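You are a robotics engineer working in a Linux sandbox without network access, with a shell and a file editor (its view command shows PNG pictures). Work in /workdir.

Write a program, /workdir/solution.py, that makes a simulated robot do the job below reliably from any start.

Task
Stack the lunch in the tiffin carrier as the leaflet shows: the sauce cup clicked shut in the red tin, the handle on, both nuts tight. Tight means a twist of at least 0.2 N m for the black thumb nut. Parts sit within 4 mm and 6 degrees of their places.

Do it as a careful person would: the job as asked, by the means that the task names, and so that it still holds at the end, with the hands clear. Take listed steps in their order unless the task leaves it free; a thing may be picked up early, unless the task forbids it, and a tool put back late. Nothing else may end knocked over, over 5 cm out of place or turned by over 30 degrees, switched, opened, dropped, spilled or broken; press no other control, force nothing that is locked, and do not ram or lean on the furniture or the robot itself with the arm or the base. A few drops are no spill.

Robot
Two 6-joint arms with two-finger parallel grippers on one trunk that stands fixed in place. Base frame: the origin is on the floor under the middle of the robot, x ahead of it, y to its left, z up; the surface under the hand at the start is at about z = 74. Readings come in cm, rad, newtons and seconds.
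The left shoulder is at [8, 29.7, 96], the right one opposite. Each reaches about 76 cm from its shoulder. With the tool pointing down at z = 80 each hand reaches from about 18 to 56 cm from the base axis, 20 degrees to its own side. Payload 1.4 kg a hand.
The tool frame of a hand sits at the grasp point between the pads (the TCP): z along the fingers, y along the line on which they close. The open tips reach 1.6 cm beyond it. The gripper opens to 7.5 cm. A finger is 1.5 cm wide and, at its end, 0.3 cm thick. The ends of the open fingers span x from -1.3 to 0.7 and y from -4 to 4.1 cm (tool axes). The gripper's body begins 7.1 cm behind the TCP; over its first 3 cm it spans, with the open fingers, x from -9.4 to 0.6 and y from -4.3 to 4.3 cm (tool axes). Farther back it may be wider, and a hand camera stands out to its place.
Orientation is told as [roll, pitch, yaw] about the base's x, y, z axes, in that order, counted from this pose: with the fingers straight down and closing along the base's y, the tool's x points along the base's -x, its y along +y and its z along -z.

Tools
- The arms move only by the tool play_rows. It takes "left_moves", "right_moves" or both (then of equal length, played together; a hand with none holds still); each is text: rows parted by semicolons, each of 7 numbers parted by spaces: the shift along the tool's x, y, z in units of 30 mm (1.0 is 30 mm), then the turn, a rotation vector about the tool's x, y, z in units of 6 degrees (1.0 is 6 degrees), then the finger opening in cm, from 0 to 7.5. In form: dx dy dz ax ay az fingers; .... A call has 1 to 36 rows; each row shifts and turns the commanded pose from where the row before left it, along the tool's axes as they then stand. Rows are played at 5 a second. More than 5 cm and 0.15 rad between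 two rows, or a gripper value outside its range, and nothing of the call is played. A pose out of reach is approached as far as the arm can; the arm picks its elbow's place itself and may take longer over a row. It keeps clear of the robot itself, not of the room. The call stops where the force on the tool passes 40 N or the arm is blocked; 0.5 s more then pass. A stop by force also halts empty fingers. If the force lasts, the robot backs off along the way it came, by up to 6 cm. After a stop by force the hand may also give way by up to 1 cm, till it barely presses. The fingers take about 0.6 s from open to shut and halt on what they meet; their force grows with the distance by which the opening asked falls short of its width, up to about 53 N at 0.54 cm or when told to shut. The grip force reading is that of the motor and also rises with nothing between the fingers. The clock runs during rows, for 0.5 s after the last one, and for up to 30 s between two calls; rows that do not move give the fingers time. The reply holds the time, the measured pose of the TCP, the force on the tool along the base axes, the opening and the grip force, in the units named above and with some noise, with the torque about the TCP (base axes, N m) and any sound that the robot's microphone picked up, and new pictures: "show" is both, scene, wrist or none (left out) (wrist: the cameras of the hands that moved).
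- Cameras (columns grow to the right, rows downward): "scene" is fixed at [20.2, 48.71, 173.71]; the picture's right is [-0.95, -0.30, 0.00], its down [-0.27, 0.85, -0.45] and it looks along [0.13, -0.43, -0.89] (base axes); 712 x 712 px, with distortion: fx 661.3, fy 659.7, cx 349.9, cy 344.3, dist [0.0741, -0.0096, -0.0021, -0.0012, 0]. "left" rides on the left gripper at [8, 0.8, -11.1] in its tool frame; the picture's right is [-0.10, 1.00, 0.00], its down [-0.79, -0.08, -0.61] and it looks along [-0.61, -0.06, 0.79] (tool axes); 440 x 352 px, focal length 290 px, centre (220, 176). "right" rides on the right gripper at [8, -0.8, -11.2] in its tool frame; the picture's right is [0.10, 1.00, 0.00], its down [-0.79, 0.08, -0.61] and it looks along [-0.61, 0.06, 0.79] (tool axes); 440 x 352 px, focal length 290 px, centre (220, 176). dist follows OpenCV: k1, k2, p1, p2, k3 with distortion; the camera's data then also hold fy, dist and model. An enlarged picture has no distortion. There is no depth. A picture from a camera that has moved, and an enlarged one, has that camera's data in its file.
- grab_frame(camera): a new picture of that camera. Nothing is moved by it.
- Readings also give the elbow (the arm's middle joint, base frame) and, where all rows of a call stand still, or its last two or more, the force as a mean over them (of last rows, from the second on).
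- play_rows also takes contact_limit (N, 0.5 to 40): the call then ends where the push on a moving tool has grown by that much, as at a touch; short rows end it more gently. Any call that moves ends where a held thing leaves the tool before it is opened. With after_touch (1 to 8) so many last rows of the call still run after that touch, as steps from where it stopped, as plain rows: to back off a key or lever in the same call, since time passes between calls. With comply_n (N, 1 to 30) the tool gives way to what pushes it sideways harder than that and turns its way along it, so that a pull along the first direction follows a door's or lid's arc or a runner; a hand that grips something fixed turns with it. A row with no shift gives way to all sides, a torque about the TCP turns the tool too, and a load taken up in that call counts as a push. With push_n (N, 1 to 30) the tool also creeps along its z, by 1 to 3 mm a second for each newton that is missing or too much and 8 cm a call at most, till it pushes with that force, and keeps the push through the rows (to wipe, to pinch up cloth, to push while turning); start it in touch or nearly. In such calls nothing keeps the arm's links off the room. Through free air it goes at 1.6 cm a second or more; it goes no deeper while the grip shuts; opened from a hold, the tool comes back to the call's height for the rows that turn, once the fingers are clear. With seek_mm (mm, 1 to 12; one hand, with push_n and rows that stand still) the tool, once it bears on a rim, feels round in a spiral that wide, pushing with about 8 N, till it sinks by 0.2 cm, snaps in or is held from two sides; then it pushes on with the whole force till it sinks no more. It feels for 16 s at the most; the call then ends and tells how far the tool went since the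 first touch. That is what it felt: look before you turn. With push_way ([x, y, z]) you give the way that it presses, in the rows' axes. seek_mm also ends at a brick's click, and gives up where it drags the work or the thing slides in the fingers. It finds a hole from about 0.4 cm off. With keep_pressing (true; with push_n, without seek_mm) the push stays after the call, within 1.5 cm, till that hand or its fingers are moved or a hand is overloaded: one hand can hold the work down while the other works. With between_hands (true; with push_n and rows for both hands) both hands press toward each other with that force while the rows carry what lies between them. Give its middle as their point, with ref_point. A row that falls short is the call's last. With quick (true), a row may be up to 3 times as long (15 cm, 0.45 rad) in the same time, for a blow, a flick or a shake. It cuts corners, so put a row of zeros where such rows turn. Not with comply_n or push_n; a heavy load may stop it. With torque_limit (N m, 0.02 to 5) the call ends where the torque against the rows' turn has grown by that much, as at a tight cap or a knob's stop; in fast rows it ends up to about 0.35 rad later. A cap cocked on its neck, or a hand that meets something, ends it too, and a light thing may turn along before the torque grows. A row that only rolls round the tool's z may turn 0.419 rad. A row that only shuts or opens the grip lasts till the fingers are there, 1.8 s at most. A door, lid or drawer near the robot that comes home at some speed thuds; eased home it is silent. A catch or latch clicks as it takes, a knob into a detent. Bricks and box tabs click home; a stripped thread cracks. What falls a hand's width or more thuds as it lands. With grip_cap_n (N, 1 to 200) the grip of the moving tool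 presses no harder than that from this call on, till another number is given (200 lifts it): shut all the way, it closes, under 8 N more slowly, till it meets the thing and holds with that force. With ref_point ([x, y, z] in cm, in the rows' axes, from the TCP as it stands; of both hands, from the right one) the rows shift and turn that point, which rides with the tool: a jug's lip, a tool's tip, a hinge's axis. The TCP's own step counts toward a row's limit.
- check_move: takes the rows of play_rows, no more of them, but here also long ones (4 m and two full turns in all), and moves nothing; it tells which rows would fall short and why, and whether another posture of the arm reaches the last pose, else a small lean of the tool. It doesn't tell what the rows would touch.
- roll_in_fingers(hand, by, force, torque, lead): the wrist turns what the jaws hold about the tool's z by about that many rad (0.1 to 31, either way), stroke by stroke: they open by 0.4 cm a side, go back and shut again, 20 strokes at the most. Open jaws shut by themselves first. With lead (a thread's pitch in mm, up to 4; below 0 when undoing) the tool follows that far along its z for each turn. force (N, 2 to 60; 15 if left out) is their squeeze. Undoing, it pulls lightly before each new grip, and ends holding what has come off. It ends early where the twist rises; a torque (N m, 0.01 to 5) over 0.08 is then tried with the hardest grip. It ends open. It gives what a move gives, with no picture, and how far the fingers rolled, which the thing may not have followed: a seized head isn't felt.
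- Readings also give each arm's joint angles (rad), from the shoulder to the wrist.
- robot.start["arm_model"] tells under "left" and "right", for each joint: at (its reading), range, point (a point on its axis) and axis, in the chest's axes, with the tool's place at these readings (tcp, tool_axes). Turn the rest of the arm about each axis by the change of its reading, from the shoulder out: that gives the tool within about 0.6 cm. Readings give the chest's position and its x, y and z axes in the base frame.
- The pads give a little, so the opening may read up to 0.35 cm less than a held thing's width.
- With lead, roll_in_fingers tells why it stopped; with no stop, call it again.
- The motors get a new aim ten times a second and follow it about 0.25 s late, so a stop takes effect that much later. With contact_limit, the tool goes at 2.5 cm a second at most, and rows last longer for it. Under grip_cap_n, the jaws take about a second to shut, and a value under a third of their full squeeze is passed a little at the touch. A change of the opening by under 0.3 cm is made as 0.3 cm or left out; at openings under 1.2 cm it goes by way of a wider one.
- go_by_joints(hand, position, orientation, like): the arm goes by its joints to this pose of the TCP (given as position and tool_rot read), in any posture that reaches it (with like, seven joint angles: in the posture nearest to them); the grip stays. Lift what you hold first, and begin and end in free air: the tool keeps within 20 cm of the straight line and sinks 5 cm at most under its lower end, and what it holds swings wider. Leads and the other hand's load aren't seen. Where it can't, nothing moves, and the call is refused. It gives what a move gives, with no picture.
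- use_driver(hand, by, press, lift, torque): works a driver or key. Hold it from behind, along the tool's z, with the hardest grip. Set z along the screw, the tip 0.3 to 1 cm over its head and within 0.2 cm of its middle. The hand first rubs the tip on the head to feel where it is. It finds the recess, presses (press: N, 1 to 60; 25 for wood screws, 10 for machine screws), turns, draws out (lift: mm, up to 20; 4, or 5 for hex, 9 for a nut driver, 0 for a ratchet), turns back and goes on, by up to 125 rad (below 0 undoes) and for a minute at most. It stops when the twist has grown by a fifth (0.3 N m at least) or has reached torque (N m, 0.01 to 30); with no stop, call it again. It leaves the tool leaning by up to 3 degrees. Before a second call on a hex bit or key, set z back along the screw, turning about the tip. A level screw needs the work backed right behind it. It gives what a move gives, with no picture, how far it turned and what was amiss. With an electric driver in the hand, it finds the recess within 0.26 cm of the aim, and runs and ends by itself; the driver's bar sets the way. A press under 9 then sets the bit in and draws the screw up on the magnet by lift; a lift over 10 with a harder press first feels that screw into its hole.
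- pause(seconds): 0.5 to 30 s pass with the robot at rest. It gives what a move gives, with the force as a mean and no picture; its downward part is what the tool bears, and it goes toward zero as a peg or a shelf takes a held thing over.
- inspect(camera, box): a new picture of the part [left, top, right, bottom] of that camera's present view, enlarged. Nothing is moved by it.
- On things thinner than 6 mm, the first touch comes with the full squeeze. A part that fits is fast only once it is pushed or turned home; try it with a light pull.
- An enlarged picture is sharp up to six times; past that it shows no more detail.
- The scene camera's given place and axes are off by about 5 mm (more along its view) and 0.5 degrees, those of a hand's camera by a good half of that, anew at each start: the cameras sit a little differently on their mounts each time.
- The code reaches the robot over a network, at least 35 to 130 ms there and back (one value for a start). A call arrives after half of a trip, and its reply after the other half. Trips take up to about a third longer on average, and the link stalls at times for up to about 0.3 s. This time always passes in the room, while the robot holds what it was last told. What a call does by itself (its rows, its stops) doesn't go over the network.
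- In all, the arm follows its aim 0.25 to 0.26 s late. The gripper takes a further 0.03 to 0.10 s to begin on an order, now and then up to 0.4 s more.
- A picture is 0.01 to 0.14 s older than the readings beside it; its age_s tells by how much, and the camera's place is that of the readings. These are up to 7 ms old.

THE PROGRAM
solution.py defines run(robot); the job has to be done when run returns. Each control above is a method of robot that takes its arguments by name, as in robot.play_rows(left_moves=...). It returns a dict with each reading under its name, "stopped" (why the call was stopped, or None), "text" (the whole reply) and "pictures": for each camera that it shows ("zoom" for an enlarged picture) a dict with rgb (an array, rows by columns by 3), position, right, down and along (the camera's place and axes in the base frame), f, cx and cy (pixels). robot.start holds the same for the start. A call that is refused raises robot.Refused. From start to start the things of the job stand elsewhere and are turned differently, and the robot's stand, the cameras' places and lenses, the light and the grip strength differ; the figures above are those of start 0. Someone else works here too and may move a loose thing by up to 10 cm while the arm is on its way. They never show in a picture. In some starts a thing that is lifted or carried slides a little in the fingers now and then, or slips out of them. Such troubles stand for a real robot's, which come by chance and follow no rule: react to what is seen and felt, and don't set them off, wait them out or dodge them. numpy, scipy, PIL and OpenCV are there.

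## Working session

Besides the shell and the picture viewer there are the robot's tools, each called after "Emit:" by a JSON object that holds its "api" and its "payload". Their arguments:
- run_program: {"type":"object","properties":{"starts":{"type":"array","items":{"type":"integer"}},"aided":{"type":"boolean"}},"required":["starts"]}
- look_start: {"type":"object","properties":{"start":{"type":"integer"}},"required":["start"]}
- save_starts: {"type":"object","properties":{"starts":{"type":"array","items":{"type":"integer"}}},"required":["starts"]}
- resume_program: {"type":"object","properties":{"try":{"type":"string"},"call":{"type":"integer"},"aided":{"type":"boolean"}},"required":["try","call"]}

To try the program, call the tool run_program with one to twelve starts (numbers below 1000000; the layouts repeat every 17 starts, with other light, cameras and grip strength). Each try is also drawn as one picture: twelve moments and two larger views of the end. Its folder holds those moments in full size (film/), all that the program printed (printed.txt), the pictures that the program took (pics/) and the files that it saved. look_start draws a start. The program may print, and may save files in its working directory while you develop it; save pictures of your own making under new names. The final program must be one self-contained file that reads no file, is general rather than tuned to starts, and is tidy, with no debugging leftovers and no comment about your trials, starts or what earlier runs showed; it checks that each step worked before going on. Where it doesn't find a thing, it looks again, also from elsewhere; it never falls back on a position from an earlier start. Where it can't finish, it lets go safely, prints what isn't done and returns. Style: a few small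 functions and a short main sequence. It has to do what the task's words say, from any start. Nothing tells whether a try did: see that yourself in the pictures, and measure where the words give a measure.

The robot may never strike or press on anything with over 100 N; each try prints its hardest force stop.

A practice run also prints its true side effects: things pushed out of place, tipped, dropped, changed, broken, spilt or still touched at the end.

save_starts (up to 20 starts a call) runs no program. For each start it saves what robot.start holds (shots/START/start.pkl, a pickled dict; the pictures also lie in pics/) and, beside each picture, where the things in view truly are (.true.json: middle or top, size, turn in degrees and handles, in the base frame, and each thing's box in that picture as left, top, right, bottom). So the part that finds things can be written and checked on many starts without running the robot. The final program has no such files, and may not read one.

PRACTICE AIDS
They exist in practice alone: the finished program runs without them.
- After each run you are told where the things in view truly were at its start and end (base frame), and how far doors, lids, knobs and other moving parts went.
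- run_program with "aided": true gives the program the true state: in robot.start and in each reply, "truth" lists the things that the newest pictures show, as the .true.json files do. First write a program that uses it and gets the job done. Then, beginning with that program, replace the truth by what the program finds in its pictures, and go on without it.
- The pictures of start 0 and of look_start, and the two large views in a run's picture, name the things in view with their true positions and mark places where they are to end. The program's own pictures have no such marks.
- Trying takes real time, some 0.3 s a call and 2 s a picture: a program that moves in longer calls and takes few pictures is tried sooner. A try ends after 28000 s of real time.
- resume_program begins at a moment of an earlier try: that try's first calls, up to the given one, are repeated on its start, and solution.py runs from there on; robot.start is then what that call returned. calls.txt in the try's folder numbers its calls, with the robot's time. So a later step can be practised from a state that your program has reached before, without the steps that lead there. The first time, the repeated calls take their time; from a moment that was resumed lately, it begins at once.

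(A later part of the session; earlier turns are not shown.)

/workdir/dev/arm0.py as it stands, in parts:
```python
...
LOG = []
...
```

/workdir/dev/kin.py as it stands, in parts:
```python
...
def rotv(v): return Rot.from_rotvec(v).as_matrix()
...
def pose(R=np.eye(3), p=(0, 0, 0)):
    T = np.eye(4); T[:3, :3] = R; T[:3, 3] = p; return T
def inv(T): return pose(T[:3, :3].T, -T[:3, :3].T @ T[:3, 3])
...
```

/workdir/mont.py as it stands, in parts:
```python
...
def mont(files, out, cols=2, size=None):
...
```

View /tmp/d.png

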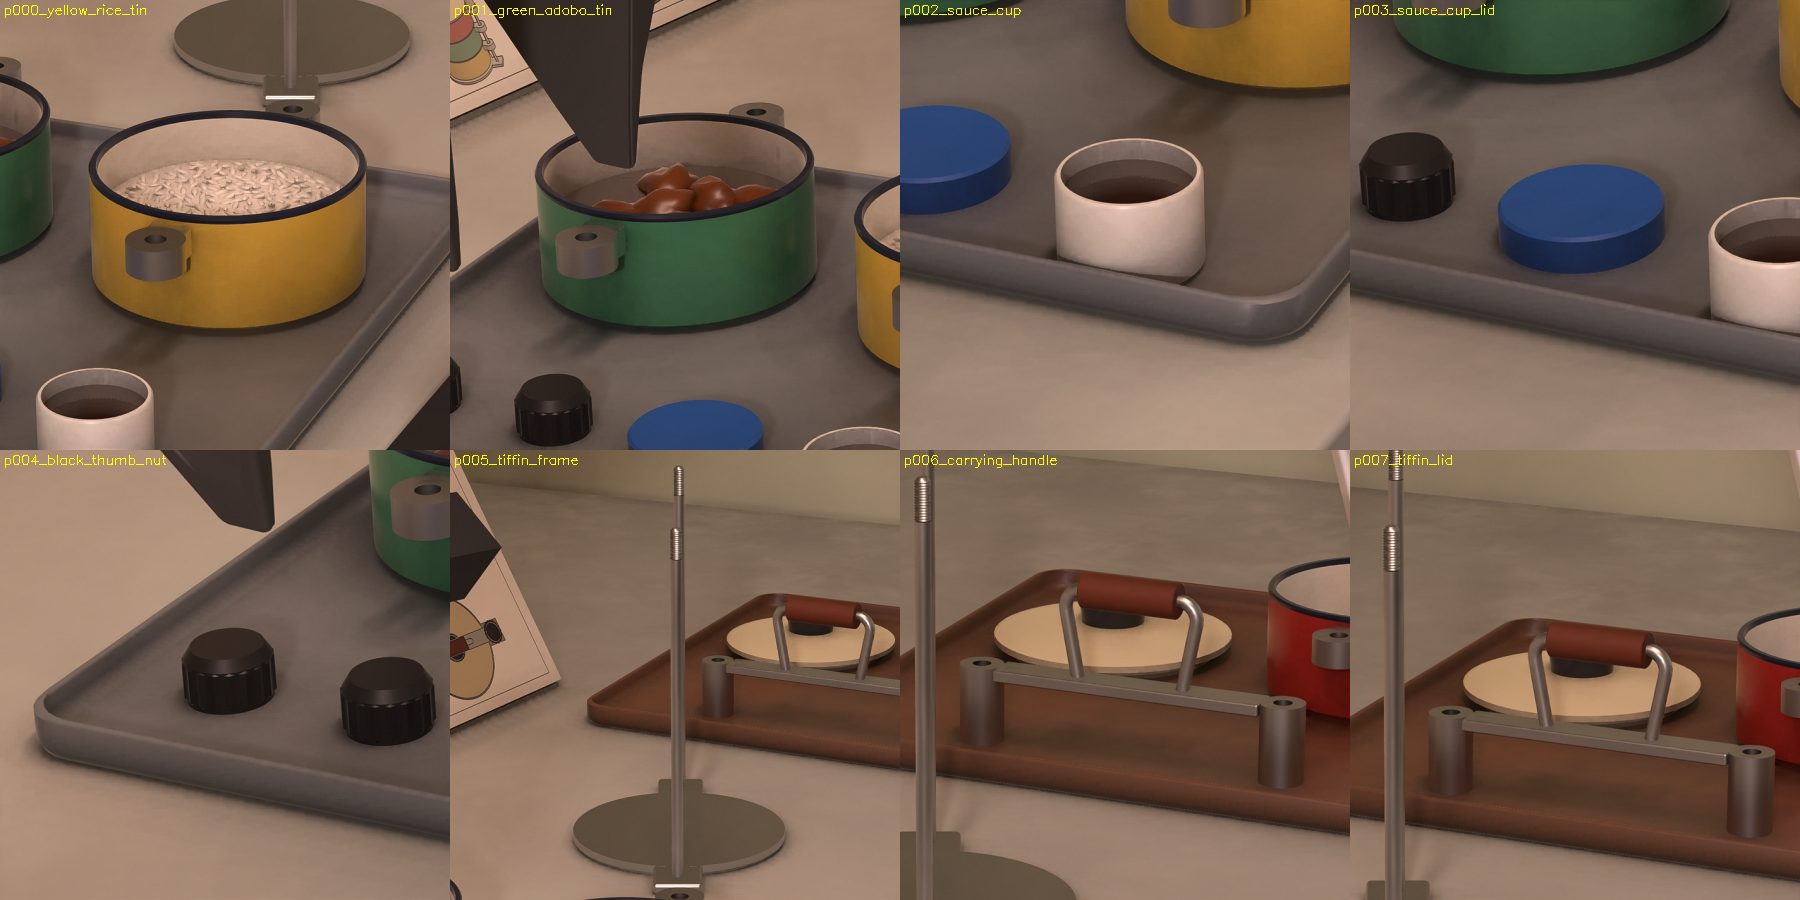

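View /tmp/e.png

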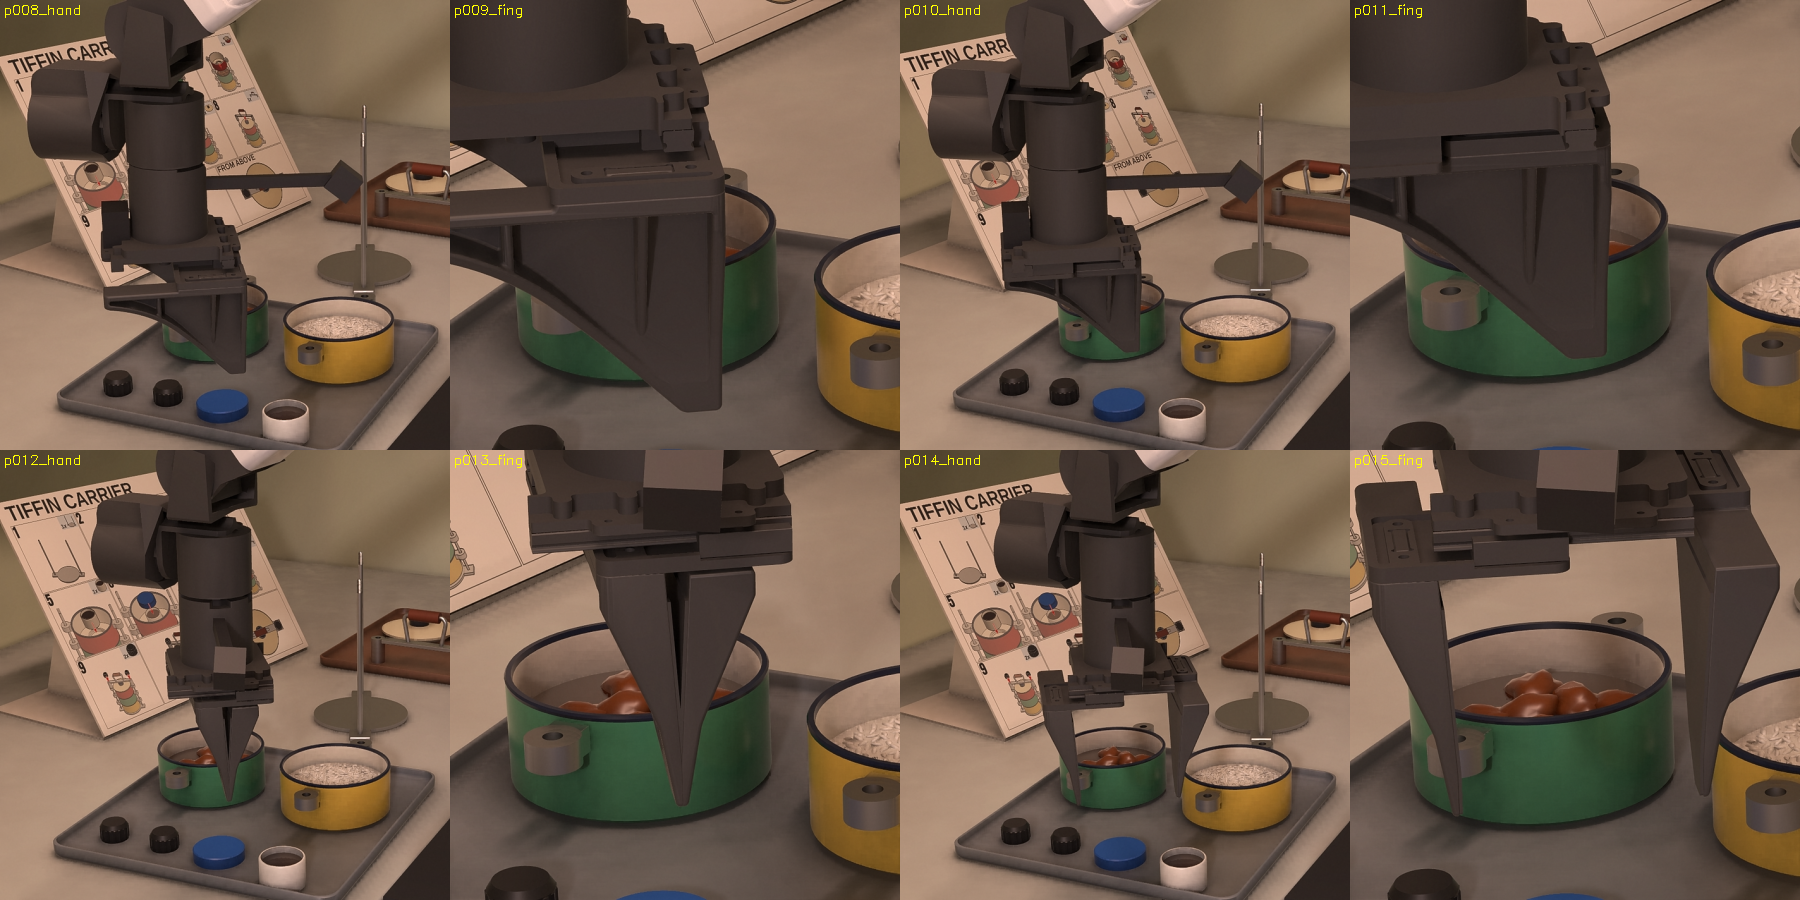

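```bash
cd /workdir
cat > dev/geo.py <<'E'
import sys; sys.path.insert(0,'/workdir/dev')
from kin import *
import cv2, json, pickle
from scipy.optimize import least_squares
from scipy.ndimage import map_coordinates
def loadpic(base):
    p={k:(np.array(v) if isinstance(v,list) else v) for k,v in json.load(open(base+'.json')).items()}
    p['rgb']=cv2.imread(base+'.png')[...,::-1].copy(); return p
def campose(p): return pose(Rot.from_matrix(np.c_[p['right'],p['down'],p['along']]).as_matrix(),p['position'])
def prj(p,M,X):
    Y=X@M[:3,:3].T+M[:3,3]
    return Y[:,:2]/Y[:,2:]*p['f']+[p['cx'],p['cy']]
def circ(x,y,z,r,n=60,a0=0,a1=2*np.pi):
    a=np.linspace(a0,a1,n,endpoint=False)
    return np.c_[x+r*np.cos(a),y+r*np.sin(a),np.full(n,z)],np.c_[-np.sin(a),np.cos(a),0*a]
def seg(a,b,n=20):
    a,b=np.array(a,float),np.array(b,float); t=(np.arange(n)+.5)/n
    return a+np.outer(t,b-a),np.tile((b-a)/np.linalg.norm(b-a),(n,1))
def sil(x,y,z0,z1,r,c,n=12):
    d=np.array([c[0]-x,c[1]-y]); a=np.arctan2(d[1],d[0]); b=np.arccos(min(r/np.linalg.norm(d),1))
    o=[seg([x+r*np.cos(t),y+r*np.sin(t),z0],[x+r*np.cos(t),y+r*np.sin(t),z1],n) for t in (a-b,a+b)]
    return np.vstack([o[0][0],o[1][0]]),np.vstack([o[0][1],o[1][1]])
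def near(x,y,z,r,c,n=40,far=False,w=1.4):
    a=np.arctan2(c[1]-y,c[0]-x)+(np.pi if far else 0); return circ(x,y,z,r,n,a-w,a+w)
def search(p,M,X,Tn,rng):
    if 'lab' not in p: p['lab']=cv2.GaussianBlur(np.sqrt(p['rgb'].astype(np.float32)),(0,0),0.8)
    u=prj(p,M,X); t=prj(p,M,X+.01*Tn)-u; t/=np.linalg.norm(t,axis=1)[:,None]; n=t[:,::-1]*[1,-1]
    s=np.arange(-rng-1,rng+1.01,0.5); P=0
    for o in (-2,-1,0,1,2):
        g=(u[:,None]+n[:,None]*s[None,:,None]+o*t[:,None]).astype(np.float32)
        P=P+cv2.remap(p['lab'],g[...,0],g[...,1],cv2.INTER_LINEAR,borderMode=cv2.BORDER_REPLICATE)
    G=np.linalg.norm(P[:,2:]-P[:,:-2],axis=2)/5; s=s[1:-1]
    k=np.clip(G.argmax(1),1,len(s)-2); i=np.arange(len(k)); a,b,c=G[i,k-1],G[i,k],G[i,k+1]
    d=s[k]+.5*np.clip((a-c)/(2*(a-2*b+c)-1e-9),-.5,.5)
    h,w=p['rgb'].shape[:2]; ok=(u>3).all(1)&(u[:,0]<w-3)&(u[:,1]<h-3)&(b>0.12)&(k>1)&(k<len(s)-2)
    return u+n*d[:,None],n,ok
def fitgeo(model,par,free,views,out,ranges=(14,9,6,4,3,2.5,2)):
    """views: list of (pic, x,y,z,yaw). per view free x,y,yaw"""
    x=np.r_[[par[k] for k in free],np.zeros(3*len(views))]
    def state(x):
        P=dict(par); P.update(zip(free,x)); o=[]
        for j,(p,a,b,z,yaw) in enumerate(views):
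            d=x[len(free)+3*j:][:3]; M=inv(campose(p))@pose(rotv([0,0,np.radians(yaw)+d[2]]),[a+d[0],b+d[1],z])
            E=model(P,inv(M)[:3,3],j); o.append((p,M,np.vstack([e[0] for e in E]),np.vstack([e[1] for e in E])))
        return P,o
    for j in range(len(views)):
        best=None; p,M,X,Tn=state(x)[1][j]; search(p,M,X,Tn,2)
        gx,gy=[cv2.Sobel(p['lab'],cv2.CV_32F,*o) for o in ((1,0),(0,1))]; u=prj(p,M,X); t=prj(p,M,X+.01*Tn)-u; t/=np.linalg.norm(t,axis=1)[:,None]
        h,w=gx.shape[:2]
        for du in range(-80,81,2):
            for dv in range(-80,81,2):
                a=np.clip(u[:,0]+du,0,w-1).astype(int); b=np.clip(u[:,1]+dv,0,h-1).astype(int)
                s=np.sqrt(np.linalg.norm(gx[b,a]*t[:,1:]-gy[b,a]*t[:,:1],axis=1)).sum()
                if best is None or s>best[0]: best=(s,du,dv)
        z=M[2,3]; dC=np.array([best[1],best[2],0])*z/p['f']; C=campose(p); 
        p['position']=p['position']-C[:3,:3]@dC
    for r in ranges:
        S=[search(*v,r) for v in state(x)[1]]
        def res(y): return np.concatenate([(((prj(p,M,X)-u)*n).sum(1))[ok] for (p,M,X,_),(u,n,ok) in zip(state(y)[1],S)]+[(y-x)*.3])
        x=least_squares(res,x,loss='cauchy',f_scale=max(r/4,.5)).x
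    P,o=state(x); print({k:round(float(P[k]),3) for k in free},'med',np.median(np.abs(res(x))).round(2))
    ims=[]
    for p,M,X,_ in o:
        im=np.clip(p['rgb'][...,::-1]*(110/p['rgb'].mean()),0,255).astype(np.uint8).copy()
        for u in prj(p,M,X): cv2.circle(im,tuple((u*16).astype(int)),10,(0,255,0),-1,cv2.LINE_AA,4)
        ims.append(im)
    out+=ims; return P
E
cat > /tmp/a.py <<'E'
import sys; sys.path[:0]=['/workdir/dev','/workdir']
from geo import *; from mont import mont
z=lambda i: loadpic(f'runs/002_start7/pics/{i:03d}_zoom')
L=pickle.load(open('runs/005_start13/log.pkl','rb')); s=lambda i: dict(L[i])
out=[]
def tin(P,c,j):
    E=[circ(0,0,P['h'],P['ri'],90),near(0,0,P['h']-P['b'],P['ro'],c),near(0,0,P['h'],P['rt'],c,far=True),sil(0,0,.6,4.5,P['r'],c),near(0,0,P['z0'],P['r'],c),near(0,0,P['food'],P['ri'],c,far=True,w=.8)]
    for x in (-1,1):
        x=x*P['d']
        E+=[circ(x,0,P['lz'],P['hole'],24),circ(x,0,P['lz'],P['lr'],30,*((-2.2,2.2) if x>0 else (np.pi-2.2,np.pi+2.2)))]
        if c[0]*x>0: E+=[near(x,0,P['lz0'],P['lr'],c,20,w=1.1)]
    return E
par=dict(h=5,ri=5.2,b=.2,ro=5.5,rt=5.5,r=5.45,z0=0.2,food=2.7,d=7,lz=4.4,hole=.42,lr=1.15,lz0=3.2)
fitgeo(tin,par,[k for k in par if k not in('h',)],[(z(12),28.9,23,74.4,-91),(s(0),35.4,10.5,74.4,-88)],out)
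fitgeo(tin,par,[k for k in par if k not in('h',)],[(z(13),42.9,22.8,74.4,-91),(s(1),49.4,11.1,74.4,-88)],out)
def frame(P,c,j):
    E=[circ(0,0,P['t'],P['r'],40,.3,np.pi-.3),circ(0,0,P['t'],P['r'],40,.3+np.pi,2*np.pi-.3),near(0,0,0,P['r'],c)]
    for g in (-1,1):
        E+=[sil(g*P['d'],0,1,17,P['rr'],c,30),near(g*P['d'],0,P['h'],P['tip'],c,8,True,1),seg([g*P['l'],-P['w'],P['t']],[g*P['l'],P['w'],P['t']],10)]+[seg([g*5.8,k*P['w'],P['t']],[g*P['l'],k*P['w'],P['t']],10) for k in (-1,1)]
    return E
par=dict(t=.4,r=5.8,d=7,rr=.3,h=19.2,tip=.2,l=8.3,w=1.2)
fitgeo(frame,par,[k for k in par if k!='h'],[(z(8),39.4,-.4,74,-93),(s(5),44.3,-15.5,74,114)],out)
mont(out,'/tmp/d.png',3,620)
E
python3 /tmp/a.py
```

```text
{'ri': 5.118, 'b': -0.203, 'ro': 5.202, 'rt': 5.529, 'r': 5.475, 'z0': 0.621, 'food': 3.117, 'd': 6.965, 'lz': 4.808, 'hole': 0.406, 'lr': 1.145, 'lz0': 3.594} med 0.29
{'ri': 5.197, 'b': -0.108, 'ro': 5.41, 'rt': 5.612, 'r': 5.455, 'z0': 0.797, 'food': 3.104, 'd': 6.952, 'lz': 4.977, 'hole': 0.405, 'lr': 1.14, 'lz0': 3.765} med 0.27
{'t': 0.588, 'r': 5.762, 'd': 6.968, 'rr': 0.296, 'tip': 0.279, 'l': 8.222, 'w': 1.205} med 0.28
```

View /tmp/d.png

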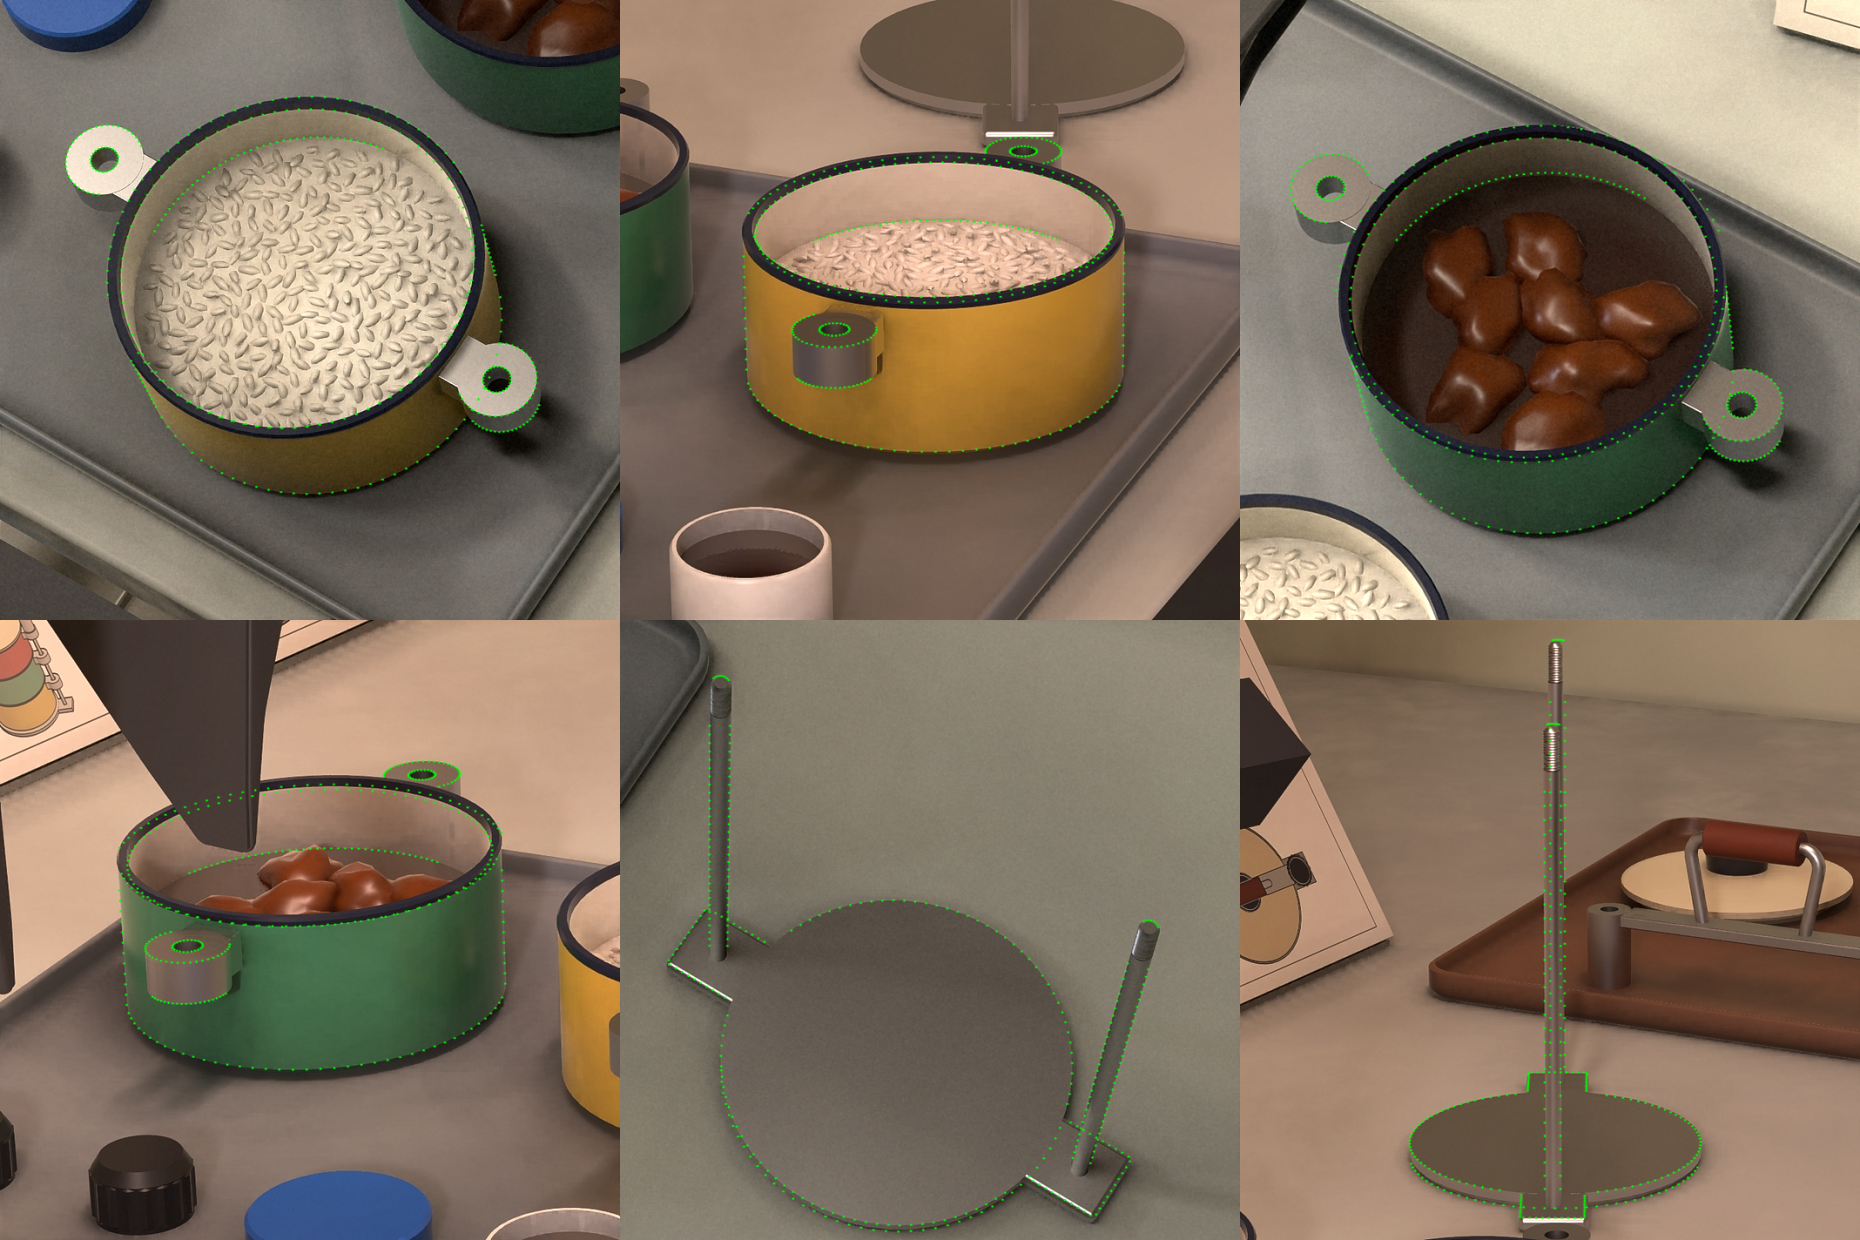

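```bash
cd /workdir; cat > /tmp/a.py <<'E'
import sys; sys.path[:0]=['/workdir/dev','/workdir']
from geo import *; from mont import mont
z=lambda i: loadpic(f'runs/002_start7/pics/{i:03d}_zoom')
L=pickle.load(open('runs/005_start13/log.pkl','rb')); s=lambda i: dict(L[i])
out=[]
def tin(P,c,j):
    E=[near(0,0,P['h'],P['ri'],c,w=1.2),near(0,0,P['h']-P['bi'],P['ri'],c,far=True),near(0,0,P['h']-P['b'],P['ro'],c),near(0,0,P['h'],P['ro'],c,far=True),sil(0,0,.6,4.5,P['r'],c),near(0,0,P['z0'],P['r'],c),near(0,0,P['food'],P['ri'],c,far=True,w=.8)]
    for x in (-1,1):
        x=x*P['d']
        E+=[circ(x,0,P['lz'],P['hole'],24),circ(x,0,P['lz'],P['lr'],30,*((-2.2,2.2) if x>0 else (np.pi-2.2,np.pi+2.2)))]
        if c[0]*x>0: E+=[near(x,0,P['lz0'],P['lr'],c,20,w=1.1)]
    return E
par=dict(h=5,ri=5.2,b=.15,bi=.15,ro=5.5,r=5.5,z0=0.4,food=2.9,d=7,lz=4.6,hole=.41,lr=1.15,lz0=3.4)
RG=(6,4,3,2.5,2,2)
fitgeo(tin,par,[k for k in par if k not in('h',)],[(z(12),28.9,23,74.4,-91),(s(0),35.4,10.5,74.4,-88)],out,RG)
fitgeo(tin,par,[k for k in par if k not in('h',)],[(z(13),42.9,22.8,74.4,-91),(s(1),49.4,11.1,74.4,-88)],[],RG)
def red(P,c,j):
    return tin(P,c,j)+[circ(0,0,P['rz'],P['r1']),near(0,0,P['rz'],P['r0'],c,w=3)]
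par.update(food=.5,rz=1.0,r1=2.6,r0=2.2)
fitgeo(red,par,['food','rz','r1','r0'],[(z(11),31.4,-34.6,74.4,-93)],out,(20,12,6,4,3,2))
def handle(P,c,j):
    E=[]
    for g in (-1,1):
        E+=[circ(g*7,0,P['h'],P['hole'],24),circ(g*7,0,P['h'],P['r'],30),sil(g*7,0,0.2,P['h']-.5,P['r'],c),near(g*7,0,0,P['r'],c,20),seg([-6,g*P['w'],P['bz']],[6,g*P['w'],P['bz']],40)]
    a=np.arctan2(c[2]-P['gz'],c[1]); 
    E+=[seg([-6,np.sign(c[1])*P['w'],P['bz0']],[6,np.sign(c[1])*P['w'],P['bz0']],30)]
    for t in (a-np.pi/2,a+np.pi/2): E+=[seg([-P['gl'],P['gr']*np.cos(t),P['gz']+P['gr']*np.sin(t)],[P['gl'],P['gr']*np.cos(t),P['gz']+P['gr']*np.sin(t)])]
    for g in (-1,1):
        X,T=circ(0,0,0,P['gr'],20,a-1.4,a+1.4); E+=[(np.c_[np.full(20,g*P['gl']),X[:,0],X[:,1]+P['gz']],np.c_[0*T[:,0],T[:,0],T[:,1]])]
    return E
par=dict(h=3.7,hole=.42,r=1,w=.8,bz=3.7,bz0=3.3,gz=7.35,gr=.85,gl=2.2)
fitgeo(handle,par,list(par),[(z(9),39.1,-21,74.4,-3),(s(6),43.6,-35.4,74.4,-1)],out,(20,12,9,6,4,3,2))
def lid(P,c,j): return [near(0,0,P['z1'],P['r'],c,far=True,w=1.6),near(0,0,P['z1'],P['r'],c),near(0,0,P['z0'],P['r'],c,w=1),near(0,0,3,P['kt'],c,far=True),sil(0,0,1.5,2.6,P['kr'],c),near(0,0,P['kz'],P['kr'],c)]
par=dict(z1=.8,z0=.5,r=5.65,kr=1.6,kt=1.6,kz=1.2)
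fitgeo(lid,par,list(par),[(z(10),45.7,-33.7,74.4,0),(s(7),50.3,-50.5,74.4,0)],out,(20,12,9,6,4,3,2))
def cup(P,c,j): return [circ(0,0,2.8,P['ri']),near(0,0,2.8,P['rt'],c,far=True),sil(0,0,.4,2.6,P['r'],c),near(0,0,P['z0'],P['r'],c),near(0,0,P['food'],P['ri'],c,far=True,w=.9)]
par=dict(ri=1.85,rt=2.05,r=2.05,z0=0.1,food=2.2)
fitgeo(cup,par,list(par),[(z(14),27.1,36.5,74.4,0),(s(2),33.1,26.4,74.4,0)],out,(12,9,6,4,3,2))
def cap(P,c,j): return [near(0,0,P['h'],P['rt'],c,far=True),near(0,0,P['h'],P['rt'],c),sil(0,0,.1,.9,P['r'],c),near(0,0,0,P['r'],c)]
par=dict(h=1.1,rt=2.3,r=2.4)
fitgeo(cap,par,list(par),[(z(14),35.1,36.4,74.4,0),(s(3),40.9,24.3,74.4,0)],out,(12,9,6,4,3,2))
par=dict(h=1.7,rt=1.1,r=1.28)
fitgeo(cap,par,list(par),[(z(14),40.9,36.3,74.4,0),(s(4),52.2,24.8,74.4,0)],out,(12,9,6,4,3,2))
mont(out[:7]+out[8:9]+out[10:11]+out[12:13],'/tmp/d.png',4,480)
E
python3 /tmp/a.py
```

```text
{'ri': 5.166, 'b': 0.215, 'bi': 0.209, 'ro': 5.482, 'r': 5.489, 'z0': 0.424, 'food': 2.92, 'd': 6.971, 'lz': 4.664, 'hole': 0.407, 'lr': 1.147, 'lz0': 3.402} med 0.32
{'ri': 5.162, 'b': 0.229, 'bi': 0.211, 'ro': 5.459, 'r': 5.473, 'z0': 0.412, 'food': 2.76, 'd': 6.969, 'lz': 4.661, 'hole': 0.407, 'lr': 1.144, 'lz0': 3.394} med 0.28
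{'food': 0.581, 'rz': 1.27, 'r1': 2.542, 'r0': 2.543} med 0.21
{'h': 3.52, 'hole': 0.404, 'r': 0.978, 'w': 0.787, 'bz': 3.496, 'bz0': 3.031, 'gz': 7.462, 'gr': 0.801, 'gl': 2.189} med 0.2
{'z1': 0.443, 'z0': 0.448, 'r': 5.649, 'kr': 1.508, 'kt': 1.295, 'kz': 1.072} med 0.22
{'ri': 2.347, 'rt': 1.818, 'r': 2.053, 'z0': 0.054, 'food': 1.856} med 0.35
{'h': 0.998, 'rt': 2.391, 'r': 2.388} med 0.12
{'h': 1.669, 'rt': 1.097, 'r': 1.361} med 0.25
```

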